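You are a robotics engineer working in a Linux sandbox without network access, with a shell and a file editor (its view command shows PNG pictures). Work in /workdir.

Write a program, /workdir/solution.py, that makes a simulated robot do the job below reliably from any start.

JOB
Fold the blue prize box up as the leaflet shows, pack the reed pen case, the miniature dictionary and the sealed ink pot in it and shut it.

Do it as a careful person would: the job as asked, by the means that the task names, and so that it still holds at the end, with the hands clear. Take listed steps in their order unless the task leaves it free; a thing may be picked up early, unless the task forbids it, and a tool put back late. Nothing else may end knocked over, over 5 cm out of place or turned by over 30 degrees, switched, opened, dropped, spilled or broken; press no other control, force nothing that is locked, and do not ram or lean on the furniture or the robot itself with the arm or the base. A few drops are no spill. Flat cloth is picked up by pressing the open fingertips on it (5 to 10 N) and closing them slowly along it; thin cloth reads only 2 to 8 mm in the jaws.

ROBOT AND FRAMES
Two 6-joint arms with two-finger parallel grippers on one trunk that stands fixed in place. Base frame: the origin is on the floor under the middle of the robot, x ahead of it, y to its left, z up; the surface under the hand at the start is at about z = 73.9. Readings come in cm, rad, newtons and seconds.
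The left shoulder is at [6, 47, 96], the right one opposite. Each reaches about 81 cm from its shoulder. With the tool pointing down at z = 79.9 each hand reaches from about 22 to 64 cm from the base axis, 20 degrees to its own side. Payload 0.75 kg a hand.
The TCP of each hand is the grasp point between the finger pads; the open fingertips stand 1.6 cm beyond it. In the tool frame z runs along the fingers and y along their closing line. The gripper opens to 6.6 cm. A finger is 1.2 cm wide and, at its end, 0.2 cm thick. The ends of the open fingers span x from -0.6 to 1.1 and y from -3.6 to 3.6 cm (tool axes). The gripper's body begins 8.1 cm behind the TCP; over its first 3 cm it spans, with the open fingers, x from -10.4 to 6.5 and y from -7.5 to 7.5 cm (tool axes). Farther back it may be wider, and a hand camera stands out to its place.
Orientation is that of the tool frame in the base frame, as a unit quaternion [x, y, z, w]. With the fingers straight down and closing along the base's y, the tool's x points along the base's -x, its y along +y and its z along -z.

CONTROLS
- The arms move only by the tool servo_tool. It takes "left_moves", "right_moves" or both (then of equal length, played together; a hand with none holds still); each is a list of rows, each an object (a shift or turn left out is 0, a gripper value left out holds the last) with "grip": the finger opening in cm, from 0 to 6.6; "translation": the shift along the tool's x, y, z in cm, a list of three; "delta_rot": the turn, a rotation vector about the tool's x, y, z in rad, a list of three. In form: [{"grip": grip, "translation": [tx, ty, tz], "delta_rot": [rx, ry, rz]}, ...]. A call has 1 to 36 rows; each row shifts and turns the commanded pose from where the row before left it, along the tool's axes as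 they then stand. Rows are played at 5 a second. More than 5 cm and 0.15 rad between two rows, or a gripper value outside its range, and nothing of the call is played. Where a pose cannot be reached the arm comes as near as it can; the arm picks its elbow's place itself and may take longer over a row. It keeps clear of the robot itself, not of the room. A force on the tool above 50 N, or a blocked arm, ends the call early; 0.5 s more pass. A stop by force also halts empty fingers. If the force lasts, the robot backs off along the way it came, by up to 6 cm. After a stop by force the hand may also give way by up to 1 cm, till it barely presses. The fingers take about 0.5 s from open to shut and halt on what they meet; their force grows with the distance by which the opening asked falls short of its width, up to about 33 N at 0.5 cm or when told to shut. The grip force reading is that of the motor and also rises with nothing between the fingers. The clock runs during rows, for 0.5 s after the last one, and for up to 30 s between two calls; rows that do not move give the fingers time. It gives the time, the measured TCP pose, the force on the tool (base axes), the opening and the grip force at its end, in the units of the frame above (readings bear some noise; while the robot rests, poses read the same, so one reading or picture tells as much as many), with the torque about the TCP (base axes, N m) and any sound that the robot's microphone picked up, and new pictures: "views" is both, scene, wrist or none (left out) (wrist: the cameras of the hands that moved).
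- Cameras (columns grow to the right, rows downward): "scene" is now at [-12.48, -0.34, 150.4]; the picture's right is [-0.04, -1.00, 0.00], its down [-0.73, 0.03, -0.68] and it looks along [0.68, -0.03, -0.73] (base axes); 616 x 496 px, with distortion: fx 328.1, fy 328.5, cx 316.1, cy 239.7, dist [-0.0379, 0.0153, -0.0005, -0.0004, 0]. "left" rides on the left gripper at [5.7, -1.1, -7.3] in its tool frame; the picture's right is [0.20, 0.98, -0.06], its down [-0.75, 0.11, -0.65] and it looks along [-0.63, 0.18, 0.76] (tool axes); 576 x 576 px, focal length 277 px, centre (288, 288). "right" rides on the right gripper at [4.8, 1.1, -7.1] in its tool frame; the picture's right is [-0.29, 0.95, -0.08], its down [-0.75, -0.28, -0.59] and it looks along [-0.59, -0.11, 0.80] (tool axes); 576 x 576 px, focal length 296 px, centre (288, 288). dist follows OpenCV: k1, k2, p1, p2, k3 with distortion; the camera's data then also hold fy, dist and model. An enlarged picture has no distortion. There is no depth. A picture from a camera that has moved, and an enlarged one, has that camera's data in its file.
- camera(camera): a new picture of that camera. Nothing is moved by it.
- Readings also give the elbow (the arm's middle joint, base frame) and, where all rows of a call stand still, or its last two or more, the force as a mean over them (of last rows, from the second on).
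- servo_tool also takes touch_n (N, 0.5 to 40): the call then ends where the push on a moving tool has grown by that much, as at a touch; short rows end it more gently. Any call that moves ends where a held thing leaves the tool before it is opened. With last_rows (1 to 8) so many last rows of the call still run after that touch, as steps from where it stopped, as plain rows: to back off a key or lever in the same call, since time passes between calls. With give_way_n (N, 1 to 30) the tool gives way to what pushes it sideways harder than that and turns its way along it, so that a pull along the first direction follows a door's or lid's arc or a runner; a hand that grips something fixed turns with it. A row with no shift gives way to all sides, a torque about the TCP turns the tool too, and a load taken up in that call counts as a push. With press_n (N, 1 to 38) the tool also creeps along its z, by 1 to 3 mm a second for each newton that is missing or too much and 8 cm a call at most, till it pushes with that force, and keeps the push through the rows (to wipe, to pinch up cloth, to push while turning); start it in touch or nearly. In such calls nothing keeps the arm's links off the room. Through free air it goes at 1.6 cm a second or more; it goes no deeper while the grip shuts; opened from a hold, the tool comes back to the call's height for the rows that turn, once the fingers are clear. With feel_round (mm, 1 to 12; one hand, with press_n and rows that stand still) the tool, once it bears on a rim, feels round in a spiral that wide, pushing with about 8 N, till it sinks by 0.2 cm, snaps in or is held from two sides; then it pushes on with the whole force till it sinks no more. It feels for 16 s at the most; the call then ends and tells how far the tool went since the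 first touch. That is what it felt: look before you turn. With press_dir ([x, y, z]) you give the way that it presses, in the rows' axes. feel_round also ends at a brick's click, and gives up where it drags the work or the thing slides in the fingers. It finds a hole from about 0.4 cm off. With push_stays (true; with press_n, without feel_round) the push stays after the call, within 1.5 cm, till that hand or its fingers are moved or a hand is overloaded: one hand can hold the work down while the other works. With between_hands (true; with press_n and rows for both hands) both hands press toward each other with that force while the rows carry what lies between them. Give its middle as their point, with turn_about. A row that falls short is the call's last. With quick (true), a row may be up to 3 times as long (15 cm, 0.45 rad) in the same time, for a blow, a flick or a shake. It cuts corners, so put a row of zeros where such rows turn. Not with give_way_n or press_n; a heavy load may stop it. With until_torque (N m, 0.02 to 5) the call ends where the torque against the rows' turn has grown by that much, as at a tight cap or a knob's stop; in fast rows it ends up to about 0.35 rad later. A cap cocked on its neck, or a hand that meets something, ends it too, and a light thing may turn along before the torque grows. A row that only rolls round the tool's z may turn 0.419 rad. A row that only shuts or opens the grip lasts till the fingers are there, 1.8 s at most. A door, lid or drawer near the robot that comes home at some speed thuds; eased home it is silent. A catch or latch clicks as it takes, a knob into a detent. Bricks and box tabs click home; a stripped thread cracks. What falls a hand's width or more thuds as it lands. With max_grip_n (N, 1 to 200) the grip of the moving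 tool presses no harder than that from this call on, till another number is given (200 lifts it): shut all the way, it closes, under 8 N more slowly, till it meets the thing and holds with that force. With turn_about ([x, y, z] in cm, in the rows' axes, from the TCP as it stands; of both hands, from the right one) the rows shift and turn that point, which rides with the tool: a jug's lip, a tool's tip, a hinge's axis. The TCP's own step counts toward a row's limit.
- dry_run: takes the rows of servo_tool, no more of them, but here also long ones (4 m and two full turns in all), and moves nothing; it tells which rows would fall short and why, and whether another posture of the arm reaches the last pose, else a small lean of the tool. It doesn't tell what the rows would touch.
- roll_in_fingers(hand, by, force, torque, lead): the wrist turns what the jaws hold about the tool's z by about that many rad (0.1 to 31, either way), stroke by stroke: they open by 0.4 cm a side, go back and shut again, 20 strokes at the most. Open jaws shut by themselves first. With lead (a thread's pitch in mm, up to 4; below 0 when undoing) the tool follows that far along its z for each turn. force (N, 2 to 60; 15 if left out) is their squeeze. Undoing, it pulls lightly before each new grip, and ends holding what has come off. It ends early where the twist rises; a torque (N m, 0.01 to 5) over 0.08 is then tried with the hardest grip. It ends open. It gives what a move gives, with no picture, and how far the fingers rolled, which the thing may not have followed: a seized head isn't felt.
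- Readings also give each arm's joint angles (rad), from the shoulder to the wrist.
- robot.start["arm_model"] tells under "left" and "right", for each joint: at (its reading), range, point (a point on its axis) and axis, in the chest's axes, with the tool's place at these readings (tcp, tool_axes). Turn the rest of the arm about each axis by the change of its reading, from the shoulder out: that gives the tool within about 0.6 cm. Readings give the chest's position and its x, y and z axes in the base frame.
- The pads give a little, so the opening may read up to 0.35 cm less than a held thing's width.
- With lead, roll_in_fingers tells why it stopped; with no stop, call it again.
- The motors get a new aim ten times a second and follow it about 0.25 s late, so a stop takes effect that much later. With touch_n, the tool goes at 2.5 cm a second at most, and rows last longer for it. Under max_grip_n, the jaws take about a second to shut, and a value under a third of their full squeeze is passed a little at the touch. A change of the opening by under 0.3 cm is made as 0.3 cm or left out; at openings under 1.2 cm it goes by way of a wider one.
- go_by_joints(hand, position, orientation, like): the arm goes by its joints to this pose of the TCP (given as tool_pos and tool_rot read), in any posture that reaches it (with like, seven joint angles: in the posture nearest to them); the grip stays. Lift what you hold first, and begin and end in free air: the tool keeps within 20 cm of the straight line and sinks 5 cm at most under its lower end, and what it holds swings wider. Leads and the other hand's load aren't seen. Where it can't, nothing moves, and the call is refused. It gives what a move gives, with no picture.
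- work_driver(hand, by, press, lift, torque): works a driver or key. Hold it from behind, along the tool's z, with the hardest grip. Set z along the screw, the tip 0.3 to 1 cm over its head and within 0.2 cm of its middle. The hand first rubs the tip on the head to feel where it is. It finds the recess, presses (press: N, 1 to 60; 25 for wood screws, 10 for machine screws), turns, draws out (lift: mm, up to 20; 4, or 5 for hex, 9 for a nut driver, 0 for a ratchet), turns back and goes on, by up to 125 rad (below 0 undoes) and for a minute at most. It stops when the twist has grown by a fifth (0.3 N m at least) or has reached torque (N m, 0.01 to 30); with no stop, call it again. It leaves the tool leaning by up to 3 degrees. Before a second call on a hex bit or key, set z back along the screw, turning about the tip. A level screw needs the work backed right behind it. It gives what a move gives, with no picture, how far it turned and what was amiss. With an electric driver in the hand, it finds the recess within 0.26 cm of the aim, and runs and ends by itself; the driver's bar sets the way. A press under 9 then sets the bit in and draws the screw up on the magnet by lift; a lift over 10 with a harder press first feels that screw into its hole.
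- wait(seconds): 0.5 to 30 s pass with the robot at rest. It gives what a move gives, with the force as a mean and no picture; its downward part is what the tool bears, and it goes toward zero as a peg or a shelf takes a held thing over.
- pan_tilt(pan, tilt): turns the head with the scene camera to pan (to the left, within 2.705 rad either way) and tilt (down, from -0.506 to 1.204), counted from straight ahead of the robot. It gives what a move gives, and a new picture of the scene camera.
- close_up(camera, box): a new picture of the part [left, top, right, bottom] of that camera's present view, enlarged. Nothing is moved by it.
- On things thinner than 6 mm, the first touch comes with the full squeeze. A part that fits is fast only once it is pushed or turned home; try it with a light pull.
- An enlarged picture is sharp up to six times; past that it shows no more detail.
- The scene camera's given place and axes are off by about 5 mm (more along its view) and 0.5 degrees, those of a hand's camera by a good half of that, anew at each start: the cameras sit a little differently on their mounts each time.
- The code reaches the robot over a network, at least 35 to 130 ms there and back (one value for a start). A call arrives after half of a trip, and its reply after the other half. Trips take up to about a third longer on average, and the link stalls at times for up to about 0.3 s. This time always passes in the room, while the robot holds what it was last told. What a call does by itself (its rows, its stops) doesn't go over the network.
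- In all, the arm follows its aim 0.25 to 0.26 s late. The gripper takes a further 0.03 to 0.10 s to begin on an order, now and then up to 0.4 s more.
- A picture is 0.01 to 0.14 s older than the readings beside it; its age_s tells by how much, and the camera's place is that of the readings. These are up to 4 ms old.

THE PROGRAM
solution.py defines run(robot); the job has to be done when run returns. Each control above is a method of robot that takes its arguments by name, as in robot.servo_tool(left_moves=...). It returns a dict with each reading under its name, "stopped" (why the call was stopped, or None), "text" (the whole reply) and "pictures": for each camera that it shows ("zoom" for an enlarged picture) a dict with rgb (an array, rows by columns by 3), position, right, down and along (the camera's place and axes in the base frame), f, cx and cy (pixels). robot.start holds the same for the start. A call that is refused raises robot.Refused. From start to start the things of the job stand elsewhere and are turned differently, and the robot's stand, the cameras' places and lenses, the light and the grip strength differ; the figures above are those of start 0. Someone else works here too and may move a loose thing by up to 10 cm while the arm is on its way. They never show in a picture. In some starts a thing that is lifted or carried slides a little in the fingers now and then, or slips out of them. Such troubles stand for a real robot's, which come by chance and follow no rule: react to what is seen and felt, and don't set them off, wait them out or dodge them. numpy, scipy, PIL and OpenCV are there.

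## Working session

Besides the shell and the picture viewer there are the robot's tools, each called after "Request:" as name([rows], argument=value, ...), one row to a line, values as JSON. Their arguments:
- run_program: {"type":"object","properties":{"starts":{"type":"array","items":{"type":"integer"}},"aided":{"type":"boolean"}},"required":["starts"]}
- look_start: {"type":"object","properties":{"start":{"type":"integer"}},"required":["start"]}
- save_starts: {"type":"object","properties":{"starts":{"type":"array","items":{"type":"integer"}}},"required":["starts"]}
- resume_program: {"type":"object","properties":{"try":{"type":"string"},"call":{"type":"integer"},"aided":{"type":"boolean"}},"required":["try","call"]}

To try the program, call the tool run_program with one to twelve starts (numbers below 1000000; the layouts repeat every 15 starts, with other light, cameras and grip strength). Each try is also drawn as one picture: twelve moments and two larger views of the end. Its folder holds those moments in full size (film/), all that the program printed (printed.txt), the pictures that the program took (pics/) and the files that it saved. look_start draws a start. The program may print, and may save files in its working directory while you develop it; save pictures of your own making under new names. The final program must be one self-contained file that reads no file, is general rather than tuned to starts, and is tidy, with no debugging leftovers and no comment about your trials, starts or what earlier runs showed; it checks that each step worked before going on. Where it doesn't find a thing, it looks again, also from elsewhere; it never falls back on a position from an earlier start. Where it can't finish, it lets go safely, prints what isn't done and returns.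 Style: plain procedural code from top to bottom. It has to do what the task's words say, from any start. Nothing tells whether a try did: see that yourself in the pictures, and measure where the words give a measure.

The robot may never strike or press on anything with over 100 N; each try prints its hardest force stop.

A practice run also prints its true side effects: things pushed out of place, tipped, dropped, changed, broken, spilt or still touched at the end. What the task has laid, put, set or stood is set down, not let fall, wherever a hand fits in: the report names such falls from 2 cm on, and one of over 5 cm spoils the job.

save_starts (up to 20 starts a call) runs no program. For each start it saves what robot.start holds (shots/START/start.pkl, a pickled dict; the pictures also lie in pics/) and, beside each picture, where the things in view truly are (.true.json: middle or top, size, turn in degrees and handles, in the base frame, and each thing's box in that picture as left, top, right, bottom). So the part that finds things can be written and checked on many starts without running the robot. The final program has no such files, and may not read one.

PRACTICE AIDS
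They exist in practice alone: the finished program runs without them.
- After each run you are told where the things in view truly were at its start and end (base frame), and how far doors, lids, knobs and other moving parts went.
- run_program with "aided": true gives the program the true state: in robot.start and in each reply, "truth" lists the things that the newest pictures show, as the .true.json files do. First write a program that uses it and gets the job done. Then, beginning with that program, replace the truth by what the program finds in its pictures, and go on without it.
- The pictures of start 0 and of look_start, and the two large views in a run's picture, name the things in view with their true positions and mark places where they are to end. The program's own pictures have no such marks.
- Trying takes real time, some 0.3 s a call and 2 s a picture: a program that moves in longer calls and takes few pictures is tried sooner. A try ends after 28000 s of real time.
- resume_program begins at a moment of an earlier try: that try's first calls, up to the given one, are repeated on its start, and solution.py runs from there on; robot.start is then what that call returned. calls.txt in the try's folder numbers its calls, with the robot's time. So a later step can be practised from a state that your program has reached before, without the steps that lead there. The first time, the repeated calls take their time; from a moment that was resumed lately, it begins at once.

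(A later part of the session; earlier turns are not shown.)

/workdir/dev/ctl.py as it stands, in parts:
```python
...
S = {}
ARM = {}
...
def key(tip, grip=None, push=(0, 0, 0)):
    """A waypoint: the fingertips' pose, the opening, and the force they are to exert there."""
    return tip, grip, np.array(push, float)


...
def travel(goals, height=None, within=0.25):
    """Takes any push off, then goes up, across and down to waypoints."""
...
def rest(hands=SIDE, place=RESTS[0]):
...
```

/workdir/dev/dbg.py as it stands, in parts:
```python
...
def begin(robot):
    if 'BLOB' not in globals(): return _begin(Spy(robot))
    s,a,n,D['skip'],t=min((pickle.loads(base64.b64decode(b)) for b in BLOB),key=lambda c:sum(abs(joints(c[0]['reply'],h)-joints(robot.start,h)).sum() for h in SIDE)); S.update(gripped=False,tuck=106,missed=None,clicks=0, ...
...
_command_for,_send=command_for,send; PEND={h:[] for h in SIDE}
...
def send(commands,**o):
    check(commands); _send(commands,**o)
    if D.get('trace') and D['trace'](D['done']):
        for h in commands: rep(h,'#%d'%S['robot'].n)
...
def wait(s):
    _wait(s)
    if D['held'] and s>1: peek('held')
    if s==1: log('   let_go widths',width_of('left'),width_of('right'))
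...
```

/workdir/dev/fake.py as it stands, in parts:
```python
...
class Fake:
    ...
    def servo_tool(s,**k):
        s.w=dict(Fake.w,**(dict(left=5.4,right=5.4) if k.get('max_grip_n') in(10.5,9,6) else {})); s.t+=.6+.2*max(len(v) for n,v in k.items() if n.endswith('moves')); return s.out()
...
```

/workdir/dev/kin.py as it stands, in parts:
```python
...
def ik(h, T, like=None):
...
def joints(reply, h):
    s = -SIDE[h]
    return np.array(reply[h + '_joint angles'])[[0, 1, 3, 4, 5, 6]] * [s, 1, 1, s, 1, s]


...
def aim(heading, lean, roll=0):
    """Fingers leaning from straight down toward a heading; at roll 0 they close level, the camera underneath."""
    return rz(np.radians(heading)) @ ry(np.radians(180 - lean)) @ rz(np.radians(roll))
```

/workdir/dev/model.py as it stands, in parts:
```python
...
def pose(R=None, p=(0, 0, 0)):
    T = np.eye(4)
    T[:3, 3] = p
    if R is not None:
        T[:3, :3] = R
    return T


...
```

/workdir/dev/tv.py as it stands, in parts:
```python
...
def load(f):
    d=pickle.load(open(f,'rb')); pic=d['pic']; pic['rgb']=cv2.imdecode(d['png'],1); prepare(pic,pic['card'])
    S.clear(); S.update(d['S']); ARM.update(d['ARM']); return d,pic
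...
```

```bash
cd /workdir && cat dev/calib.py; grep -h -E "^\s+\[[0-9]+ [0-9]+s\]" runs/123_start103/log.txt | cut -c1-150 | head -40
```

```text
from ctl import *
# ---------------------------------------------------------------- finding the blank, and the hands' true places

def scene_picture(points, margin=6):
    """An enlarged picture of the scene camera that holds these points."""
    uv = project(S['lens'], apply(inv(S['scene'] @ cam_pose(S['lens'])), points))
    middle, half = (uv.min(0) + uv.max(0)) / 2, np.maximum(np.ptp(uv, axis=0) / 2 + margin, [45, 36])
    box = np.clip(np.r_[middle - half, middle + half], 0, [616, 496] * 2)
    pic = S['robot'].close_up(camera='scene', box=[int(v) for v in box])['pictures']['zoom']
    pic['pose'] = S['scene'] @ cam_pose(pic)
    return prepare(pic, S['card'].get('scene'))


def hand_picture(h):
    pic = S['robot'].camera(camera=h)['pictures'][h]
    pic['pose'] = tip_of(h) @ inv(TIP) @ ARM[h]['mount']
    return prepare(pic, S['card'].get(h))


def arm_solids(h, tool=None, width=None):
    """Rough solids round the fingers, the gripper's body, both its cameras and the arm."""
    tool = tip_of(h) @ inv(TIP) if tool is None else tool
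    parts = finger_solids(width_of(h) if width is None else width)
    for x0, x1, y0, y1, z0, z1 in HAND_BLOCKS:
        parts.append(hull(ring(x0, x1, y0, y1, z0) + ring(x0, x1, y0, y1, z1)))
    parts = [placed(p, tool) for p in parts]
    points = chain(h, ik(h, tool))[2]
    for a, b, r in ((points[4], points[2], 4), (points[2], points[1], 6)):
        R = rotm(unit(np.cross(Z, b - a)) * np.arccos(unit(b - a)[2]))
        parts.append(placed(hull(ring(-r, r, -r, r, -3) + ring(-r, r, -r, r, np.linalg.norm(b - a))), pose(R, a)))
    return parts


HAND_BLOCKS = ((-2.9, 3.3, -3.4, 3.4, -4.5, -8.1), (-3.3, 3.3, -7.6, 7.6, -8, -11), (3, 7.5, -3.2, 3.2, -6.4, -9.6),
               (-13.5, -3, -3.2, 3.2, -8.5, -14.5), (-3.3, 3.3, -3.3, 3.3, -11, -22))


def hiding(pic, own=None):
    view = inv(pic['pose'])
    return [placed(p, view) for h in SIDE for p in arm_solids(h)[:2 if h == own else None]]


def top_view(pic, image, z, xs, ys):
    P = np.stack([*np.meshgrid(xs, ys, indexing='ij'), np.full((len(xs), len(ys)), z)], -1)
    uv = project(pic, apply(inv(pic['pose']), P))
    return sample(image, uv), in_view(pic, uv, 0)


def level(T, z):
    return pose(rz(np.radians(yaw_of(T))), [*T[:2, 3], z])


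def apart(A, B):
    """How far two poses on the table differ, counting a turn at 12 cm from the middle."""
    return np.linalg.norm(gap(A, B) * [1, 1, 0, 0, 0, 12])


def search_blank(z):
    """Where on the table the flat blank's outline covers the most blue."""
    xs, ys = np.arange(10, 80, 0.4), np.arange(-60, 55, 0.4)
    pic = scene_picture([[x, y, z] for x in (22, 72) for y in (-50, 45)])
    blue, seen = top_view(pic, pic['blue'], z, xs, ys)
    blue = ((blue - 0.5) * seen).astype('f4')
    best = (-np.inf, None)
    for yaw in np.radians(np.arange(-180, 180, 3)):
        shape = np.zeros((161, 161), 'u1')
        for name in NAMES:
            cv2.fillPoly(shape, [np.round((np.array(PANELS[name][3]) @ rz(yaw)[:2, :2].T)[:, ::-1] / 0.4 + 80).astype('i4')], 1)
        score = cv2.filter2D(blue, -1, 2. * shape - cv2.dilate(shape, np.ones((13, 13), 'u1')), borderType=cv2.BORDER_CONSTANT)
        i, j = np.unravel_index(score.argmax(), score.shape)
        if score[i, j] > best[0]:
            best = (score[i, j], pose(rz(yaw), [xs[i], ys[j], z]))
    return best[1]


def find_blank():
    """Finds the flat blank, and levels the scene camera by it."""
    S['reply'] = S['robot'].pan_tilt(pan=0, tilt=0.86)
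    S['lens'] = {k: v for k, v in S['reply']['pictures']['scene'].items() if k != 'rgb'}
    for place in RESTS:
        rest(place=place)
        B = search_blank(S['box'][2, 3])
        pic = scene_picture(corners(B, {}))
        fit = fit_box(pic, inv(pic['pose']) @ B, {}, [2, 2, 2, 0.01, 0.01, 0.1], hidden=hiding(pic), reaches=(20, 12, 8, 5, 3, 2, 2))
        if fit['share'] > 0.6:
            B = pic['pose'] @ fit['T']
            S['box'], S['card']['scene'] = level(B, B[2, 3]), pic['card']
            S['scene'] = S['box'] @ inv(B) @ S['scene']
            return True
    return False


def look(**ranges):
    """Finds the box anew, and the angles of the creases named, each within its range. Tells how far the box has moved."""
    before, loose, guess = S['box'], [2, 2, 0.01, 0.001, 0.001, 0.1], (S['box'], S['angles'])
    lids = [dict(back=back, lid=lid) for back, lid in ((0, 0), (45, 0), (54, 25), (54, 52), (87, 70), (87, 94))
            if 'back' in ranges and ranges['back'][0] <= back <= ranges['back'][1] and ranges['lid'][0] <= lid <= ranges['lid'][1]]
    for margin, turn in ((14, 9), (55, 45), (14, 9), (110, 90), (14, 9)):
        pic = scene_picture(np.concatenate([corners(guess[0], {**guess[1], **lid}) for lid in [{}] + lids]), margin)
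        hidden = hiding(pic)
        _, B, angles = max(((*search_pose(pic, guess[0], angles, hidden, range(-turn, turn + 1, 3)), angles)
                            for angles in [{**guess[1], **lid} for lid in [{}] + lids]), key=lambda found: found[0])
        T, best = fit_box(pic, inv(pic['pose']) @ B, angles, loose, hidden=hidden, reaches=(12, 7, 4, 2))['T'], [(0, angles)]
        for names in [('back', 'lid')] + [[name] for name in ranges]:
            if set(names) <= set(ranges):
                found = [(score + gain, angles) for score, start in best
                         for gain, angles in search_angles(pic, T, start, hidden, {name: ranges[name] for name in names})]
                best = sorted(found, key=lambda item: -item[0])[:3]
        creeping = ['back'] if angles['back'] > 20 and 'back' not in ranges else []
        fit = fit_box(pic, T, best[0][1], loose, list(ranges) + creeping, hidden, reaches=(8, 5, 3, 2, 2))
        if fit['share'] > 0.45:
            last, guess = guess[0], (level(pic['pose'] @ fit['T'], before[2, 3]), angles)
            if turn == 9 and apart(last, guess[0]) < 4.5:
                S.update(box=guess[0], angles=fit['angles'])
                return apart(before, S['box'])
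    raise RuntimeError('the box is not to be made out')


def view_weight(fit):
    """Square root of a fit's information, with some doubt added about where the camera stood."""
    C = inv(fit['T'])
    lever = np.eye(6)
    lever[:3, 3:] = np.cross(np.eye(3), C[:3, 3])
    doubt = np.linalg.inv(fit['info'] + 1e-3 * np.eye(6)) + lever @ np.diag([0.04] * 3 + [0.0015] * 3) ** 2 @ lever.T
    return np.linalg.cholesky(np.linalg.inv(doubt)).T


def survey(h):
    """Views of the flat blank from several postures of an arm; they also show where its fingers are."""
    B, s, pics, views = S['box'], SIDE[h], [], []
    for heading, lean, roll, back, height in ((50, 5, 0, 4, 20), (5, 25, 40, 5, 14), (20, 20, -30, 8, 17), (60, 20, -55, 6, 13),
                                              (100, 35, -30, 12, 10), (95, 20, 50, 6, 16)):
        R = aim(-s * heading, lean, s * roll)
        ahead = unit((R @ ARM[h]['mount'][:3, 2]) * [1, 1, 0])
        move({h: [reachable(h, pose(R, apply(B, [0, 4, height]) - back * ahead), 1.5)] * 2}, step=3.5, within=9)
        pic = hand_picture(h)
        fit = fit_box(pic, inv(pic['pose']) @ B, {}, [5] * 3 + [0.1] * 3, hidden=hiding(pic, h), reaches=(60, 40, 25, 15, 8, 5, 3, 2))
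        pics.append(pic)
        if fit['count'] > 50 and fit['share'] > 0.5:
            views.append((S['reply'], inv(S['scene']) @ B, fit['T'], view_weight(fit)))
    S['card'][h] = np.median([p['card'] for p in pics])
    ARM[h]['fingers'] = fit_fingers(pics, inv(cam_pose(pic)) @ read_tool(S['reply'], h), width_of(h))
    rest([h])
    return views


def solve_arms():
    """Fits both arms' errors, their cameras' mounts and the scene camera's place to the views taken."""
    spread = np.r_[np.radians([1.6, 0.8, 1, 4, 2.2, 2, 0.03, 0.2, 0.4, 0.3]), [0.3] * 3, [0.005] * 3]

    def unpack(x):
        shift = S['box'] @ pose(rz(0.03 * x[3]), 1.5 * x[:3]) @ inv(S['box'])
        return shift, {h: x[4 + 16 * i:20 + 16 * i] * spread for i, h in enumerate(SIDE)}

    def misfit(x):
        shift, values = unpack(x)
        out = [x[:14], x[20:30]]
        for h, v in values.items():
            M, info = ARM[h]['fingers']
            out.append(np.linalg.cholesky(info).T @ v[10:])
            for reply, blank, seen, weight in ARM[h]['views']:
                camera = true_tool(reply, h, v[:10]) @ inv(M @ nudge(v[10:]))
                out.append(weight @ gap(inv(camera @ seen) @ shift @ S['scene'] @ blank, np.eye(4)))
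        return np.concatenate(out)

    shift, values = unpack(least_squares(misfit, np.zeros(36), loss='soft_l1', f_scale=3, max_nfev=25, ftol=1e-3).x)
    S.update(box=shift @ S['box'], scene=shift @ S['scene'])
    for h, v in values.items():
        arm = ARM[h]
        arm.update(errors=v[:10], mount=inv(arm['fingers'][0] @ nudge(v[10:])), goal=fk(h, arm['q'] + joint_errors(h, arm['q'], v[:10])) @ TIP)


def calibrate():
    rest()
    look()
    views = {h: survey(h) for h in SIDE}
    if look() > 0.3 or min(map(len, views.values())) < 4:
        return False
    for h in SIDE:
        ARM[h]['views'] += views[h]
    solve_arms()
    return True


   [312 602s] heard: click, click
```

```bash
cd /workdir && for f in $(grep -l "held thing" runs/*/log.txt); do awk -v f=$f '/^== /{s=$2" "$3" "$4} /held thing/{print f, s, substr($0,4,100)}' $f; done | sed 's#runs/##; s#/log.txt##' | awk '{k=$3; c[k]++; if(c[k]<=4) print} END{for(k in c) print k, c[k]}' | cut -c1-190
```

```text
046_start0 13 fold_ear near_fe [209 374s] stopped in row 21 (right hand): the held thing left the tool; the commanded pose is now t
048_start0 18 roll_front #292 [305 578s] stopped in row 5 (right hand): the held thing left the tool; the commanded pose is now th
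049_start0 18 roll_front #292 [295 574s] stopped in row 16 (right hand): the held thing left the tool; the commanded pose is now t
058_start17 18 roll_front #267 [274 539s] stopped in row 6 (right hand): the held thing left the tool; the commanded pose is now th
058_start19 18 roll_front #275 [280 518s] stopped in row 1 (right hand): the held thing left the tool; the commanded pose is now th
058_start23 5 make_room dictionary [90 102s] stopped in row 9 (right hand): the held thing left the tool; the commanded pose is now the
058_start23 5 make_room dictionary ERROR make_room dictionary stopped in row 9 (right hand): the held thing left the tool; the commande
058_start29 17 raise_front #241 [258 494s] stopped in row 2 (right hand): the held thing left the tool; the commanded pose is now th
065_start31 29 shut_lid #496 [518 988s] stopped in row 12 (right hand): the held thing left the tool; the commanded pose is now t
065_start36 29 shut_lid #490 [514 957s] stopped in row 1 (right hand): the held thing left the tool; the commanded pose is now th
065_start37 29 shut_lid #512 [532 1000s] stopped in row 12 (right hand): the held thing left the tool; the commanded pose is now 
065_start43 6 make_room pot [65 94s] stopped in row 8 (right hand): the held thing left the tool; the commanded pose is now the 
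065_start43 6 make_room pot ERROR make_room pot stopped in row 8 (right hand): the held thing left the tool; the commanded pose 
065_start43 13 fold_ear near_fe [191 323s] stopped in row 21 (right hand): the held thing left the tool; the commanded pose is now t
065_start43 29 shut_lid #552 [572 1084s] stopped in row 12 (right hand): the held thing left the tool; the commanded pose is now 
068_start47 13 fold_ear near_fe [196 331s] stopped in row 1 (right hand): the held thing left the tool; the commanded pose is now th
078_start61 13 fold_ear near_fe [185 320s] stopped in row 21 (right hand): the held thing left the tool; the commanded pose is now t
107_start77 21 fold_wing far_wing [341 674s] stopped in row 30 (left hand): the held thing left the tool; the commanded pose is now th
108_start77 21 fold_wing far_wing [344 696s] stopped in row 22 (left hand): the held thing left the tool; the commanded pose is now th
108_start77 21 fold_wing far_wing [345 699s] stopped in row 8 (left hand): the held thing left the tool; the commanded pose is now the
109_start85 21 fold_wing far_wing [357 674s] stopped in row 30 (left hand): the held thing left the tool; the commanded pose is now th
115_start95  [101 135s] stopped in row 3 (right hand): the held thing left the tool; the commanded pose is now th
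116_start95 17 raise_front #270 [285 504s] stopped in row 3 (right hand): the held thing left the tool; the commanded pose is now th
shut_lid 14
roll_front 32
raise_front 2
make_room 8
135s] 1
fold_ear 6
fold_wing 23
```

```bash
cd /workdir && cat > /tmp/a.py <<'E'
import sys,glob,pickle,re
sys.path.insert(0,'dev')
from steps import *
np.set_printoptions(precision=2,suppress=True,linewidth=200)
for d in sorted(glob.glob('runs/1[0-2][0-9]_*')):
    try: L=open(d+'/log.txt').read()
    except: continue
    st=[int(m) for m in re.findall(r'\[(\d+) \d+s\] stopped in row \d+ \(left hand\): the held',L)]
    if '== 28' not in L: continue
    fs=sorted(glob.glob(d+'/s_*_look.pkl'))
    out=[]
    for f in fs:
        n=int(f.split('s_')[-1].split('_')[0])
        if n<300: continue
        r=pickle.load(open(f,'rb')); a=r['ARM']['right']; rep=r['S']['reply']
        if st and abs(n-st[0])<4:
            print('   ',n,'push',a['push'],'pos',rep['right_tool_pos'],'F',rep['right_wrist_force'],'cmd',a['command'][:3,3])
        if a['load'] is not None:
            q=joints(rep,'right'); out.append(np.degrees(ik('right',a['command'],q)-q))
    print(d,st,*out[:2])
E
python3 /tmp/a.py
```

```text
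runs/108_start77 [344, 345] [ 0.09  0.95 -0.73  0.44  0.33 -0.14] [ 0.11  0.74 -0.25  0.05 -0.06 -0.2 ]
runs/109_start83 [] [ 0.37 -1.83 -0.15  0.12 -0.35  0.17] [ 0.33  0.33 -0.93  0.17  0.52 -0.3 ]
runs/109_start84 [] [-0.4  -2.37 -0.13  0.29 -0.74 -0.64] [-0.23 -2.51  0.66  0.37 -0.5  -0.36]
runs/109_start85 [357, 358, 386, 387, 388] [ 0.27  0.4  -0.37  0.15  0.06  0.54] [ 0.28  0.89 -0.33 -0.1  -0.31  0.63]
runs/109_start86 [346] [ 0.14  0.97 -0.56  0.64  0.13 -0.25] [ 0.13 -1.55  0.37 -0.25 -0.48  0.17]
runs/109_start87 [] [ 0.11 -0.24 -1.54  0.84  0.42 -0.86] [ 0.01 -1.35  0.    0.7  -0.03 -0.72]
runs/109_start88 [347, 375] [ 0.05  0.71 -0.8   0.62  0.1  -0.52] [ 0.1  -1.08 -0.34  0.31 -0.1  -0.3 ]
runs/109_start89 [] [ 0.24  0.87 -1.13  0.15  0.72  0.43] [ 0.01  0.66 -0.62 -0.06  0.39  0.43]
runs/109_start90 [345, 346, 371] [ 0.31  0.91 -0.54  0.03 -0.08  0.4 ] [-0.04 -2.26 -0.27  0.08 -0.35  0.1 ]
    402 push [  0.   0. -12.] pos [44.27, -6.41, 78.71] F [3.3, 2.7, 14.2] cmd [43.72 -7.14 76.49]
    404 push [  0.   0. -12.] pos [44.23, -6.4, 78.69] F [4.0, 5.2, 14.4] cmd [43.72 -7.14 76.49]
runs/121_start95 [405, 437] [ 0.02  1.24 -0.79  0.22  0.04  0.29] [ 0.08 -2.35  0.62 -0.16 -0.12  0.84]
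    384 push [  0.   0. -12.] pos [41.74, -9.21, 77.86] F [0.5, 0.3, 13.7] cmd [40.56 -9.64 75.49]
    386 push [  0.   0. -12.] pos [41.73, -9.22, 77.86] F [0.5, 0.0, 14.2] cmd [40.56 -9.64 75.49]
runs/123_start102 [387] [ 0.07 -2.05 -0.6  -0.08  0.1   0.28] [ 0.29 -1.67 -0.37 -0.17 -0.07  0.11]
runs/123_start103 [] [ 0.27 -2.76  0.81  0.67 -0.57 -0.16] [ 0.35 -2.54  0.31  0.59 -1.08  0.26]
    418 push [  0.   0. -12.] pos [44.91, -8.31, 78.52] F [6.6, 6.6, 19.6] cmd [43.86 -9.04 75.82]
    420 push [  0.   0. -12.] pos [44.89, -8.29, 78.52] F [5.6, 5.5, 18.4] cmd [43.86 -9.04 75.82]
runs/123_start105 [421, 450] [ 0.12  0.97 -1.02  0.45  0.3  -0.22] [-0.09 -1.37 -1.08  0.21  0.3   0.01]
```

```bash
cd /workdir && cat dev/mk.py | head -40; grep -n "def read_tool" -A4 dev/*.py | head; grep -n "def joints" -A3 dev/kin.py; grep -n "^import\|^from" dev/model.py dev/kin.py dev/see.py; grep -n "def find_things" -A25 dev/things.py; cat dev/e3.py | head -20
```

```text
import sys,base64,re,os
# mk.py exp.py [ckpt.pkl]
os.chdir('/workdir/dev')
parts=[f for f in ['model.py','kin.py','see.py','ctl.py','calib.py','things.py','hands.py','pack.py','fold.py','steps.py'] if os.path.exists(f)]
if sys.argv[1]!='final': parts+=['dbg.py',sys.argv[1]]
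s=''.join(open(f).read() for f in parts)
s=re.sub(r'(?m)^from (model|kin|see|ctl|calib|things|hands|pack|fold|steps|dbg) import \*\n','',s)
if len(sys.argv)>2: s+='\nBLOB=%r\n'%[base64.b64encode(open('/workdir/'+f,'rb').read()) for f in sys.argv[2:]]
compile(s,'s','exec'); open('../solution.py','w').write(s)
dev/kin.py:63:def read_tool(reply, h):
dev/kin.py-64-    return pose(Rot.from_quat(reply[h + '_tool_rot']).as_matrix(), reply[h + '_tool_pos'])
dev/kin.py-65-
dev/kin.py-66-
dev/kin.py-67-def joint_errors(h, q, errors):
58:def joints(reply, h):
59-    s = -SIDE[h]
60-    return np.array(reply[h + '_joint angles'])[[0, 1, 3, 4, 5, 6]] * [s, 1, 1, s, 1, s]
61-
dev/model.py:1:import re
dev/model.py:2:from itertools import product
dev/model.py:4:import cv2
dev/model.py:5:import numpy as np
dev/model.py:6:from scipy.ndimage import binary_opening, maximum_filter
dev/model.py:7:from scipy.optimize import least_squares
dev/model.py:8:from scipy.spatial.transform import Rotation as Rot
dev/kin.py:1:from model import *
dev/see.py:1:from kin import *
142:def find_things(*names):
143-    """Looks for things where they last were, then all over the table, then with the hands elsewhere and their cameras."""
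144-    missing = list(names)
145-    for place, doubt in zip(RESTS, (120, 150, 200)):
146-        rest(place=place)
147-        missing = [name for name in missing if name not in S['things'] or not confirm(name, [S['things'][name]], 200)]
148-        if missing:
149-            pics = [(side_picture(h), None) for h in SIDE] + [(hand_picture(h), h) for h in SIDE if place != RESTS[0]]
150-            missing = [name for name in missing if not confirm(name, [t for pic, own in pics for t in sightings(pic, name, own)[:3]], doubt)]
151-        if not missing:
152-            return True
153-    return False
154-
155-
def true_angle(name):
    scene_picture(corners(S['box'],S['angles'],[name if name!='top' else 'inner']).mean(0)[None],0); t=S['robot'].fresh
    return '%.1f'%t[name]['now']+('+%.1f'%t['inner']['now'] if name=='top' and 'inner' in t else '') if name in t else '?'
def bench(name,sq,stages,dwell=0,more=0):
    h,(length, along, heading, span, press, roll) = 'right',STARTS[name]; press+=more
    C = crease_frame(name, along)
    def at(tilt, z, grip, force, out=0):
        return key(pad(C, tilted(C, tilt, aim(heading, 0)), length - span - 0.1 + out, z, 0.2 - span), grip, -force * Z)
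    _persist(slide_box, WORK, 1.7 if along else 3)
    aside(OTHER[h])
    reach({h: at(6, 1.5, 6.6, 0, 0.5 * span - 2.6)}, within=0.15); B=S['box'].copy()
    expect(**{name: (0, 10, 38)})
    landing = [at(6, z, 6.6, force, 0.5 * span - 2.6) for z, force in ((0.85, 0), (0.5, 2))]
    work({h: landing + [at(6, 0.45, span, force) for force in (2, 2, 2, 10, 20, press)]}, 0.3)
    for tilt in range(5, -2, -1):
        work({h: [at(tilt, max(0.1 * tilt - 0.15, HALF), span, press)]})
        if (S['box'] @ C)[:3, 1] @ S['reply'][h + '_ft_torque'] > -0.05 and tilt < 5: break
    o='t%d w%.2f'%(tilt,width_of(h))
    work({h: [at(tilt-d, HALF, 3, press) for d in (0,0,.5,1,1.5,2)]}, max_grip_n=sq); tilt-=2; o+=' %.2f/%.0f |'%(width_of(h),S['reply'][h+'_grasp_force'])
    for last, relief in stages:
```

```bash
cd /workdir && cat > dev/e4.py <<'E'
def run(robot):
    begin(robot); h='right'
    def show(t):
        q=joints(S['reply'],h); print(t,'%.1f'%S['reply']['time_s'],S['reply'][h+'_tool_pos'],np.degrees(ik(h,ARM[h]['command'],q)-q))
    def sync():
        T=ARM[h]['command']
        S['reply']=robot.go_by_joints(hand=h,position=T[:3,3].tolist(),orientation=Rot.from_matrix(T[:3,:3]).as_quat().tolist(),like=S['reply'][h+'_joint angles'])
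        print([l for l in S['reply']['text'].split('\n') if not l.startswith(('left','right','chest','head'))],S['reply']['stopped'])
    def trip():
        travel({h:key(pose(aim(0,14),(44,-8,84)),3)},within=9); show('box'); rest([h]); show('rest')
    rest(); trip(); trip()
    sync(); show('sync'); send({h:[(ARM[h]['command'],6.6)]}); show('zero'); trip()
    robot.servo_tool(right_moves=[dict(translation=[0,0,1],delta_rot=[.04,0,0])]); trip()
    sync(); show('sync'); trip()
E
python3 dev/mk.py e4.py
```

```text
(no output)
```

Request:
run_program(starts=[103], aided=true)

```text
start 103: the program crashed; ended at 24 s after 6 calls; force stops 0; side effects: none; picture: runs/130_start103/film.png
truly, at the start (base frame, cm): blue prize box middle [37.5, -15.6, 75.0], turned -1.0 degrees; reed pen case middle [50.6, 20.1, 76.0], turned -26.0 degrees; blue prize box inside top [37.5, -15.4, 75.2], turned -1.0 degrees; miniature dictionary middle [44.6, -38.6, 76.2], turned -111.0 degrees; sealed ink pot middle [32.5, -35.3, 76.7], turned -62.0 degrees; blue prize box left lid wing middle [28.0, 2.0, 75.0], turned to 0.0 degrees (shut 90.0, open 0.0); blue prize box left back ear middle [26.9, -6.6, 75.0], turned to 0.0 degrees (shut 90.0, open 0.0); blue prize box lid middle [37.8, 1.6, 75.0], turned to -0.0 degrees (shut 90.0, open 0.0); blue prize box back wall middle [37.7, -6.7, 75.0], turned to -0.0 degrees (shut 90.0, open 0.0); blue prize box lid flap middle [37.9, 9.4, 75.0], turned to 0.0 degrees (shut 90.0, open 0.0); blue prize box left side middle [26.7, -15.4, 75.0], turned to 0.0 degrees (shut 90.0, open 0.0); blue prize box right lid wing middle [47.6, 1.7, 75.0], turned to 0.0 degrees (shut 90.0, open 0.0); blue prize box inner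 wall middle [37.3, -29.3, 75.0], turned to 0.0 degrees (shut 90.0, open 0.0); blue prize box right back ear middle [48.5, -7.0, 75.0], turned to 0.0 degrees (shut 90.0, open 0.0); blue prize box wall top middle [37.3, -26.9, 75.0], turned to -0.0 degrees (shut 90.0, open 0.0); blue prize box front wall middle [37.4, -24.4, 75.0], turned to -0.0 degrees (shut 90.0, open 0.0)
truly, at the end (base frame, cm): blue prize box middle [37.5, -15.6, 75.0], turned -1.0 degrees; reed pen case middle [50.6, 20.1, 76.0], turned -26.0 degrees; blue prize box inside top [37.5, -15.4, 75.2], turned -1.0 degrees; miniature dictionary middle [44.6, -38.6, 76.2], turned -111.0 degrees; sealed ink pot middle [32.5, -35.3, 76.7], turned -62.0 degrees; blue prize box inner wall middle [37.3, -29.3, 75.0], turned to 0.0 degrees (shut 90.0, open 0.0); blue prize box wall top middle [37.3, -26.9, 75.0], turned to -0.0 degrees (shut 90.0, open 0.0); blue prize box left front ear middle [26.6, -24.4, 75.0], turned to -0.0 degrees (shut 90.0, open 0.0); blue prize box front wall middle [37.4, -24.4, 75.0], turned to -0.0 degrees (shut 90.0, open 0.0); blue prize box right front ear middle [48.2, -24.8, 75.0], turned to -0.0 degrees (shut 90.0, open 0.0); blue prize box left side middle [26.7, -15.4, 75.0], turned to 0.0 degrees (shut 90.0, open 0.0); blue prize box right side middle [48.3, -15.7, 75.0], turned to 0.0 degrees (shut 90.0, open 0.0); blue prize box lid flap middle [37.9, 9.4, 75.0], turned to 0.0 degrees (shut 90.0, open 0.0); blue prize box left back ear middle [26.9, -6.6, 75.0], turned to 0.0 degrees (shut 90.0, open 0.0)
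truly, parts that move: blue prize box left lid wing turns from 90 (shut) to 0 (open) degrees: 0 at the start, 0 to 0 on the way, 0 at the end; blue prize box left back ear turns from 90 (shut) to 0 (open) degrees: 0 at the start, 0 to 0 on the way, 0 at the end; blue prize box lid turns from 90 (shut) to 0 (open) degrees: -0 at the start, -0 to -0 on the way, -0 at the end; blue prize box back wall turns from 90 (shut) to 0 (open) degrees: -0 at the start, -0 to -0 on the way, -0 at the end; blue prize box lid flap turns from 90 (shut) to 0 (open) degrees: 0 at the start, 0 to 0 on the way, 0 at the end; blue prize box left side turns from 90 (shut) to 0 (open) degrees: 0 at the start, 0 to 0 on the way, 0 at the end; blue prize box right lid wing turns from 90 (shut) to 0 (open) degrees: 0 at the start, 0 to 0 on the way, 0 at the end; blue prize box inner wall turns from 90 (shut) to 0 (open) degrees: 0 at the start, 0 to 0 on the way, 0 at the end
box 9.1 [43.97, -8.16, 85.44] [ 0.23 -0.03  0.25  0.33 -0.73  0.07]
rest 13.6 [29.22, -41.89, 101.66] [-0.38 -0.53  0.34  0.06  0.23 -0.29]
box 18.0 [43.76, -8.15, 85.61] [ 0.14  0.4  -0.4   0.22 -0.47 -0.09]
rest 22.5 [29.23, -41.95, 101.62] [-0.51 -0.49  0.24  0.24  0.43 -0.44]
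['time_s: 23.4'] None
sync 23.4 [29.13, -42.07, 101.51] [-0.11 -0.49  0.01  0.02  0.31  0.08]
Traceback (most recent call last):
  File "solution.py", line 1991, in run
    sync(); show('sync'); send({h:[(ARM[h]['command'],6.6)]}); show('zero'); trip()
                          ~~~~^^^^^^^^^^^^^^^^^^^^^^^^^^^^^^^
  File "solution.py", line 1901, in send
    check(commands); _send(commands,**o)
    ~~~~~^^^^^^^^^^
  File "solution.py", line 1910, in check
    tip,w=PEND[h][i] if h in commands else (ARM[h]['goal'],ARM[h]['grip'])
          ~~~~~~~^^^
IndexError: list index out of range
```

```bash
cd /workdir && sed -i 's/ send({h:\[(ARM/ _send({h:[(ARM/' dev/e4.py && python3 dev/mk.py e4.py
```

```text
(no output)
```

Request:
run_program(starts=[103], aided=true)

```text
start 103: the program ran to its end; ended at 53 s after 15 calls; force stops 0; side effects: none; picture: runs/131_start103/film.png
truly, at the start (base frame, cm): blue prize box middle [37.5, -15.6, 75.0], turned -1.0 degrees; reed pen case middle [50.6, 20.1, 76.0], turned -26.0 degrees; blue prize box inside top [37.5, -15.4, 75.2], turned -1.0 degrees; miniature dictionary middle [44.6, -38.6, 76.2], turned -111.0 degrees; sealed ink pot middle [32.5, -35.3, 76.7], turned -62.0 degrees; blue prize box left lid wing middle [28.0, 2.0, 75.0], turned to 0.0 degrees (shut 90.0, open 0.0); blue prize box left back ear middle [26.9, -6.6, 75.0], turned to 0.0 degrees (shut 90.0, open 0.0); blue prize box lid middle [37.8, 1.6, 75.0], turned to -0.0 degrees (shut 90.0, open 0.0); blue prize box back wall middle [37.7, -6.7, 75.0], turned to -0.0 degrees (shut 90.0, open 0.0); blue prize box lid flap middle [37.9, 9.4, 75.0], turned to 0.0 degrees (shut 90.0, open 0.0); blue prize box left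 side middle [26.7, -15.4, 75.0], turned to 0.0 degrees (shut 90.0, open 0.0); blue prize box right lid wing middle [47.6, 1.7, 75.0], turned to 0.0 degrees (shut 90.0, open 0.0); blue prize box inner wall middle [37.3, -29.3, 75.0], turned to 0.0 degrees (shut 90.0, open 0.0); blue prize box right back ear middle [48.5, -7.0, 75.0], turned to 0.0 degrees (shut 90.0, open 0.0); blue prize box wall top middle [37.3, -26.9, 75.0], turned to -0.0 degrees (shut 90.0, open 0.0); blue prize box front wall middle [37.4, -24.4, 75.0], turned to -0.0 degrees (shut 90.0, open 0.0)
truly, at the end (base frame, cm): blue prize box middle [37.5, -15.6, 75.0], turned -1.0 degrees; reed pen case middle [50.6, 20.1, 76.0], turned -26.0 degrees; blue prize box inside top [37.5, -15.4, 75.2], turned -1.0 degrees; miniature dictionary middle [44.6, -38.6, 76.2], turned -111.0 degrees; sealed ink pot middle [32.5, -35.3, 76.7], turned -62.0 degrees; blue prize box inner wall middle [37.3, -29.3, 75.0], turned to 0.0 degrees (shut 90.0, open 0.0); blue prize box wall top middle [37.3, -26.9, 75.0], turned to -0.0 degrees (shut 90.0, open 0.0); blue prize box left front ear middle [26.6, -24.4, 75.0], turned to -0.0 degrees (shut 90.0, open 0.0); blue prize box front wall middle [37.4, -24.4, 75.0], turned to -0.0 degrees (shut 90.0, open 0.0); blue prize box right front ear middle [48.2, -24.8, 75.0], turned to -0.0 degrees (shut 90.0, open 0.0); blue prize box left side middle [26.7, -15.4, 75.0], turned to 0.0 degrees (shut 90.0, open 0.0); blue prize box right side middle [48.3, -15.7, 75.0], turned to 0.0 degrees (shut 90.0, open 0.0); blue prize box lid flap middle [37.9, 9.4, 75.0], turned to 0.0 degrees (shut 90.0, open 0.0); blue prize box left back ear middle [26.9, -6.6, 75.0], turned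 to 0.0 degrees (shut 90.0, open 0.0)
truly, parts that move: blue prize box left lid wing turns from 90 (shut) to 0 (open) degrees: 0 at the start, 0 to 0 on the way, 0 at the end; blue prize box left back ear turns from 90 (shut) to 0 (open) degrees: 0 at the start, 0 to 0 on the way, 0 at the end; blue prize box lid turns from 90 (shut) to 0 (open) degrees: -0 at the start, -0 to -0 on the way, -0 at the end; blue prize box back wall turns from 90 (shut) to 0 (open) degrees: -0 at the start, -0 to -0 on the way, -0 at the end; blue prize box lid flap turns from 90 (shut) to 0 (open) degrees: 0 at the start, 0 to 0 on the way, 0 at the end; blue prize box left side turns from 90 (shut) to 0 (open) degrees: 0 at the start, 0 to 0 on the way, 0 at the end; blue prize box right lid wing turns from 90 (shut) to 0 (open) degrees: 0 at the start, 0 to 0 on the way, 0 at the end; blue prize box inner wall turns from 90 (shut) to 0 (open) degrees: 0 at the start, 0 to 0 on the way, 0 at the end
box 9.1 [43.94, -8.2, 85.42] [ 0.23 -0.03  0.07  0.33 -0.73  0.24]
rest 13.6 [29.17, -41.83, 101.67] [-0.55 -0.42  0.34  0.06  0.23 -0.46]
box 18.0 [43.79, -8.16, 85.62] [ 0.14  0.29 -0.34  0.33 -0.59 -0.14]
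rest 22.5 [29.27, -42.0, 101.53] [-0.28 -0.68  0.12  0.02  0.48 -0.5 ]
['time_s: 23.4'] None
sync 23.4 [29.13, -42.03, 101.49] [-0.17 -0.68  0.01 -0.04  0.2  -0.38]
zero 24.3 [29.13, -42.03, 101.49] [-0.17 -0.68  0.01 -0.04  0.2  -0.38]
box 28.8 [43.53, -8.09, 84.78] [ 0.12 -0.37 -0.83 -0.35  0.05  0.02]
rest 33.2 [29.3, -41.98, 101.28] [-0.16 -1.47  0.14 -0.08  0.22 -0.34]
box 38.5 [43.6, -8.86, 82.68] [ 0.1  -2.58 -1.72  1.49  0.93 -0.81]
rest 43.0 [29.31, -42.04, 100.49] [-2.06 -2.19 -1.15  2.21  1.54 -2.23]
['time_s: 43.9'] None
sync 43.9 [28.97, -42.15, 101.03] [-0.34 -1.33 -0.75  0.32  0.22 -0.16]
box 48.3 [43.73, -8.19, 85.56] [ 0.26 -0.26 -0.6  -0.2  -0.53  0.2 ]
rest 52.8 [29.2, -42.03, 101.67] [-0.31 -1.3   0.09  0.06  0.02 -0.13]
```

```bash
cd /workdir && cat > dev/e4.py <<'E'
def run(robot):
    begin(robot); h='right'
    def sync():
        T=ARM[h]['command']
        S['reply']=robot.go_by_joints(hand=h,position=T[:3,3].tolist(),orientation=Rot.from_matrix(T[:3,:3]).as_quat().tolist(),like=S['reply'][h+'_joint angles'])
    rest(); travel({h:key(pose(aim(0,14),(44,-8,90)),3)},within=9); C=ARM[h]['command'].copy()
    def to(*zs): _send({h:[(pose(None,z*Z)@C,3) for z in zs]}); return round(S['reply'][h+'_tool_pos'][2]-C[2,3],2)
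    def m(t): print(t,round(S['reply'][h+'_tool_pos'][2]-C[2,3],2),'|',to(2,4,3,2,1,0),to(-2,-4,-3,-2,-1,0))
    m('base');m('base');m('base')
    sync();m('sync');m('again')
    to(0);m('zero');m('again')
    sync();to(0);m('sync zero');m('again')
    sync();m('sync')
    wait(1);m('wait');time.sleep(20);m('sleep')
    sync();wait(1);m('sync wait')
    sync();_send({'left':[(pose(None,Z)@ARM['left']['command'],3)]});m('sync left')
    T=ARM['left']['command'];robot.go_by_joints(hand='left',position=T[:3,3].tolist(),orientation=Rot.from_matrix(T[:3,:3]).as_quat().tolist(),like=S['reply']['left_joint angles']);m('other hand')
E
python3 dev/mk.py e4.py
```

```text
(no output)
```

Request:
run_program(starts=[103], aided=true)

```text
start 103: the program ran to its end; ended at 96 s after 43 calls; force stops 0; side effects: none; picture: runs/132_start103/film.png
truly, at the start (base frame, cm): blue prize box middle [37.5, -15.6, 75.0], turned -1.0 degrees; reed pen case middle [50.6, 20.1, 76.0], turned -26.0 degrees; blue prize box inside top [37.5, -15.4, 75.2], turned -1.0 degrees; miniature dictionary middle [44.6, -38.6, 76.2], turned -111.0 degrees; sealed ink pot middle [32.5, -35.3, 76.7], turned -62.0 degrees; blue prize box left lid wing middle [28.0, 2.0, 75.0], turned to 0.0 degrees (shut 90.0, open 0.0); blue prize box left back ear middle [26.9, -6.6, 75.0], turned to 0.0 degrees (shut 90.0, open 0.0); blue prize box lid middle [37.8, 1.6, 75.0], turned to -0.0 degrees (shut 90.0, open 0.0); blue prize box back wall middle [37.7, -6.7, 75.0], turned to -0.0 degrees (shut 90.0, open 0.0); blue prize box lid flap middle [37.9, 9.4, 75.0], turned to 0.0 degrees (shut 90.0, open 0.0); blue prize box left side middle [26.7, -15.4, 75.0], turned to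 0.0 degrees (shut 90.0, open 0.0); blue prize box right lid wing middle [47.6, 1.7, 75.0], turned to 0.0 degrees (shut 90.0, open 0.0); blue prize box inner wall middle [37.3, -29.3, 75.0], turned to 0.0 degrees (shut 90.0, open 0.0); blue prize box right back ear middle [48.5, -7.0, 75.0], turned to 0.0 degrees (shut 90.0, open 0.0); blue prize box wall top middle [37.3, -26.9, 75.0], turned to -0.0 degrees (shut 90.0, open 0.0); blue prize box front wall middle [37.4, -24.4, 75.0], turned to -0.0 degrees (shut 90.0, open 0.0)
truly, at the end (base frame, cm): blue prize box middle [37.5, -15.6, 75.0], turned -1.0 degrees; reed pen case middle [50.6, 20.1, 76.0], turned -26.0 degrees; blue prize box inside top [37.5, -15.4, 75.2], turned -1.0 degrees; miniature dictionary middle [44.6, -38.6, 76.2], turned -111.0 degrees; sealed ink pot middle [32.5, -35.3, 76.7], turned -62.0 degrees; blue prize box right back ear middle [48.5, -7.0, 75.0], turned to 0.0 degrees (shut 90.0, open 0.0); blue prize box back wall middle [37.7, -6.7, 75.0], turned to -0.0 degrees (shut 90.0, open 0.0); blue prize box right side middle [48.3, -15.7, 75.0], turned to 0.0 degrees (shut 90.0, open 0.0); blue prize box right lid wing middle [47.6, 1.7, 75.0], turned to 0.0 degrees (shut 90.0, open 0.0); blue prize box lid middle [37.8, 1.6, 75.0], turned to -0.0 degrees (shut 90.0, open 0.0); blue prize box left back ear middle [26.9, -6.6, 75.0], turned to 0.0 degrees (shut 90.0, open 0.0); blue prize box right front ear middle [48.2, -24.8, 75.0], turned to -0.0 degrees (shut 90.0, open 0.0); blue prize box front wall middle [37.4, -24.4, 75.0], turned to -0.0 degrees (shut 90.0, open 0.0); blue prize box lid flap middle [37.9, 9.4, 75.0], turned to 0.0 degrees (shut 90.0, open 0.0); blue prize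 box left side middle [26.7, -15.4, 75.0], turned to 0.0 degrees (shut 90.0, open 0.0); blue prize box left lid wing middle [28.0, 2.0, 75.0], turned to 0.0 degrees (shut 90.0, open 0.0)
truly, parts that move: blue prize box left lid wing turns from 90 (shut) to 0 (open) degrees: 0 at the start, 0 to 0 on the way, 0 at the end; blue prize box left back ear turns from 90 (shut) to 0 (open) degrees: 0 at the start, 0 to 0 on the way, 0 at the end; blue prize box lid turns from 90 (shut) to 0 (open) degrees: -0 at the start, -0 to -0 on the way, -0 at the end; blue prize box back wall turns from 90 (shut) to 0 (open) degrees: -0 at the start, -0 to -0 on the way, -0 at the end; blue prize box lid flap turns from 90 (shut) to 0 (open) degrees: 0 at the start, 0 to 0 on the way, 0 at the end; blue prize box left side turns from 90 (shut) to 0 (open) degrees: 0 at the start, 0 to 0 on the way, 0 at the end; blue prize box right lid wing turns from 90 (shut) to 0 (open) degrees: 0 at the start, 0 to 0 on the way, 0 at the end; blue prize box inner wall turns from 90 (shut) to 0 (open) degrees: 0 at the start, 0 to 0 on the way, 0 at the end
base -0.04 | 0.09 -1.82
base -1.82 | -0.31 -2.05
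base -2.05 | -0.42 -1.77
sync -1.86 | -1.0 -2.82
again -2.82 | -1.34 -2.7
zero -2.69 | -1.17 -2.41
again -2.41 | -1.19 -3.01
sync zero -2.69 | -1.2 -2.51
again -2.51 | -1.49 -2.82
sync -2.6 | -1.29 -2.73
wait -2.68 | -1.04 -2.7
sleep -2.7 | -1.47 -2.4
sync wait -2.38 | -1.6 -2.65
sync left -2.63 | -0.91 -2.64
other hand -2.64 | -1.35 -2.64
```

```bash
cd /workdir && sed -n 1,100p dev/kin.py | grep -v "^$" | head -90; cat > /tmp/a.py <<'E'
import sys,glob,pickle,re
sys.path.insert(0,'dev')
from steps import *
np.set_printoptions(precision=1,suppress=True,linewidth=200)
for d in sorted(glob.glob('runs/109_*')+glob.glob('runs/123_*')):
    L=open(d+'/log.txt').read(); st=[]
    for l in L.split('\n'):
        if l.startswith('== '): s=l.split()[1]
        if 'stopped in' in l and 'ERROR' not in l: st.append(s)
    o=[]
    for k in ('02','08','12','17','19','25','28'):
        f=glob.glob(d+'/ck_%s_*'%k)
        if f:
            a=pickle.load(open(f[0],'rb'))[1]['right']; o.append('%5.1f%5.1f%5.1f%5.1f'%tuple(np.degrees(a['lag'][1:,1:3]).T.ravel()))
    print(d[5:],'|'.join(o),','.join(st))
E
python3 /tmp/a.py
```

```text
from model import *
# ---------------------------------------------------------------- the arms
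SIDE = {'left': 1, 'right': -1}
LOW = np.array([-3.054, -1.815, 0.035, -3.054, -1.833, -3.054])
HIGH = np.array([3.054, 1.222, 3.107, 3.054, 2.199, 3.054])
LINKS = np.array([[0, 0, 0], [5.96, 0, 30], [0, 0, 20], [0, 0, 10], [0, 0, 10.47], [0, 0, 9.5]])
WEIGHTS = np.array([0, 0.078, 0.032, 0.04, 0.04, 0.03])
STIFFNESS = np.array([190, 265, 227, 78, 37, 10.4])
TIP = pose(None, [0.3, 0, 1.78])
def shoulder(h):
    return np.array([6., 47 * SIDE[h], 96])
def chain(h, q):
    """The tool's pose, the joints' axes and points, and gravity's torque on each joint."""
    R, p, axes, points = np.eye(3), shoulder(h), [], []
    for j in range(6):
        pitch = j in (1, 2, 4)
        axes.append(R[:, 1 if pitch else 2])
        points.append(p)
        R = R @ (ry(q[j]) if pitch else rz(q[j]))
        p = p + R @ LINKS[j]
    axes, points = np.array(axes), np.array(points)
    middles = (points + np.r_[points[1:], [p]]) / 2
    levers = np.array([WEIGHTS[j:] @ (middles[j:] - points[j]) for j in range(6)])
    return pose(R, p), axes, points, axes[:, 1] * levers[:, 0] - axes[:, 0] * levers[:, 1]
def fk(h, q):
    return chain(h, q)[0]
def spare(h, tip):
    """How much farther out the wrist could go for this pose of the fingertips."""
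    w = apply(tip, [-0.3, 0, -21.75]) - shoulder(h)
    farthest = 30.1 + np.sqrt(max(900 - (w[2] - 5.4) ** 2, 0)) if w[2] < 5.4 else np.sqrt(60.3 ** 2 - w[2] ** 2)
    return farthest - 0.4 - np.hypot(*w[:2])
def ik(h, T, like=None):
    upper, kink = np.hypot(5.96, 30), np.arctan2(5.96, 30)
    w = apply(T, [0, 0, -19.97]) - shoulder(h)
    bend = np.arccos(np.clip((w @ w - upper ** 2 - 900) / (60 * upper), -1, 1))
    waist = np.arctan2(w[1], w[0])
    lift = np.arctan2(np.hypot(*w[:2]), w[2]) - np.arctan2(30 * np.sin(bend), upper + 30 * np.cos(bend)) - kink
    M = (rz(waist) @ ry(lift + bend + kink)).T @ T[:3, :3]
    q = np.array([waist, lift, bend + kink, np.arctan2(M[1, 2], M[0, 2]), np.arccos(np.clip(M[2, 2], -1, 1)),
                  np.arctan2(M[2, 1], -M[2, 0])])
    if like is None:
        return q
    ways = [like + (v - like + np.pi) % (2 * np.pi) - np.pi for v in (q, q * [1, 1, 1, 1, -1, 1] + [0, 0, 0, np.pi, 0, np.pi])]
    return min(ways, key=lambda v: abs(v - like).sum())
def joints(reply, h):
    s = -SIDE[h]
    return np.array(reply[h + '_joint angles'])[[0, 1, 3, 4, 5, 6]] * [s, 1, 1, s, 1, s]
def read_tool(reply, h):
    return pose(Rot.from_quat(reply[h + '_tool_rot']).as_matrix(), reply[h + '_tool_pos'])
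def joint_errors(h, q, errors):
    """errors: six zero offsets, then the sag of shoulder, elbow and wrist under load, then the last joint's play."""
    load = chain(h, q)[3]
    return errors[:6] + load * errors[[6, 6, 7, 8, 8, 8]] + np.r_[np.zeros(5), errors[9] * np.tanh(10 * fk(h, q)[2, 1])]
def true_tool(reply, h, errors):
    q = joints(reply, h)
    T = fk(h, q + joint_errors(h, q, errors))
    T[:3, 3] += np.array(reply[h + '_tool_pos']) - fk(h, q)[:3, 3]
    return T
def aim(heading, lean, roll=0):
    """Fingers leaning from straight down toward a heading; at roll 0 they close level, the camera underneath."""
    return rz(np.radians(heading)) @ ry(np.radians(180 - lean)) @ rz(np.radians(roll))
109_start83   0.5 -1.4  0.4 -0.4|  0.5 -1.4  0.2 -0.5|  0.5 -1.4  0.2 -0.3|  0.8 -1.3 -0.1 -0.6|  0.6 -1.3  0.1 -0.7|  0.8 -1.3  0.1 -0.7|  0.3 -1.6  0.2 -0.8 29
109_start84   0.3 -2.0  0.4 -0.1|  0.4 -1.4  0.3 -0.3|  0.4 -1.6  0.4 -0.1|  0.6 -1.7  0.3 -0.2|  0.4 -1.7  0.4 -0.1|  0.6 -1.7  0.4 -0.1|  1.3 -1.2  0.2 -0.5 
109_start85   0.6 -1.3  0.6 -0.3|  0.8 -0.8  0.0 -0.5|  0.7 -1.2  0.2 -0.3|  0.5 -1.4  0.4 -0.4|  0.4 -1.5  0.6 -0.5|  0.6 -1.5  0.5 -0.5|  0.7 -0.5  0.1 -0.4 21,21,23,23,23
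109_start86   0.5 -1.7  0.3 -0.3|  0.5 -2.2  0.4 -0.3|  0.3 -1.8  0.4  0.0|  0.5 -1.9  0.4 -0.2|  0.4 -1.8  0.3 -0.3|  0.6 -1.8  0.3 -0.3|  1.4 -1.4  0.3 -0.6 21
109_start87   0.8 -1.6  0.5 -0.7|  0.4 -2.1  0.5 -0.2|  0.6 -0.9  0.4 -0.4|  1.4 -0.6  0.0 -0.7|  1.2 -0.5  0.1 -0.8|  1.4 -0.5 -0.1 -0.8|  1.8  1.1 -0.5 -1.2 10,29
109_start88   0.5 -1.7  0.3 -0.2|  0.7 -1.3  0.2 -0.7|  0.5 -1.5  0.3 -0.8|  0.5 -1.6  0.1 -0.6|  0.6 -1.3  0.3 -0.4|  0.9 -1.3  0.1 -0.4|  0.9 -0.9  0.0 -0.7 18,21,23
109_start89   0.4 -1.2  0.3  0.0|  0.7 -1.3  0.3 -0.4|  0.7 -1.2  0.2 -0.4|  0.8 -1.5  0.2 -0.4|  0.6 -1.6  0.3 -0.4|  0.7 -1.6  0.3 -0.4|  0.6 -1.3  0.3 -0.6 
109_start90   0.4 -1.9  0.4 -0.3|  0.6 -2.6  0.5 -0.6|  0.5 -2.2  0.5 -0.4|  0.9 -2.0  0.4 -0.4|  0.7 -1.9  0.2 -0.6|  0.9 -1.9  0.4 -0.6|  1.6 -1.5  0.3 -0.8 21,21,23
123_start102   0.6 -1.4  0.3 -0.5|  0.7 -1.0  0.2 -0.6|  0.6 -1.2  0.3 -0.6|  1.1 -1.1  0.2 -0.7|  1.1 -1.0  0.0 -0.9|  1.3 -1.0  0.0 -0.9|  1.3 -1.1  0.3 -0.8 23
123_start103   0.6 -2.2  0.4 -0.4|  0.5 -2.2  0.5 -0.1| -0.1 -2.3  0.9  0.0|  0.3 -2.0  0.6  0.0|  0.1 -2.1  0.9 -0.1|  0.3 -2.1  0.9 -0.1|  0.7 -2.1  0.5  0.0 
123_start105   0.6 -2.0  0.6 -0.4|  0.7 -1.8  0.2 -0.7|  0.6 -1.7  0.3 -0.6|  0.8 -1.5 -0.1 -0.8|  0.8 -1.1  0.2 -0.6|  1.1 -1.1  0.1 -0.6|  1.2 -0.7  0.1 -0.9 18,21,23,29
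```

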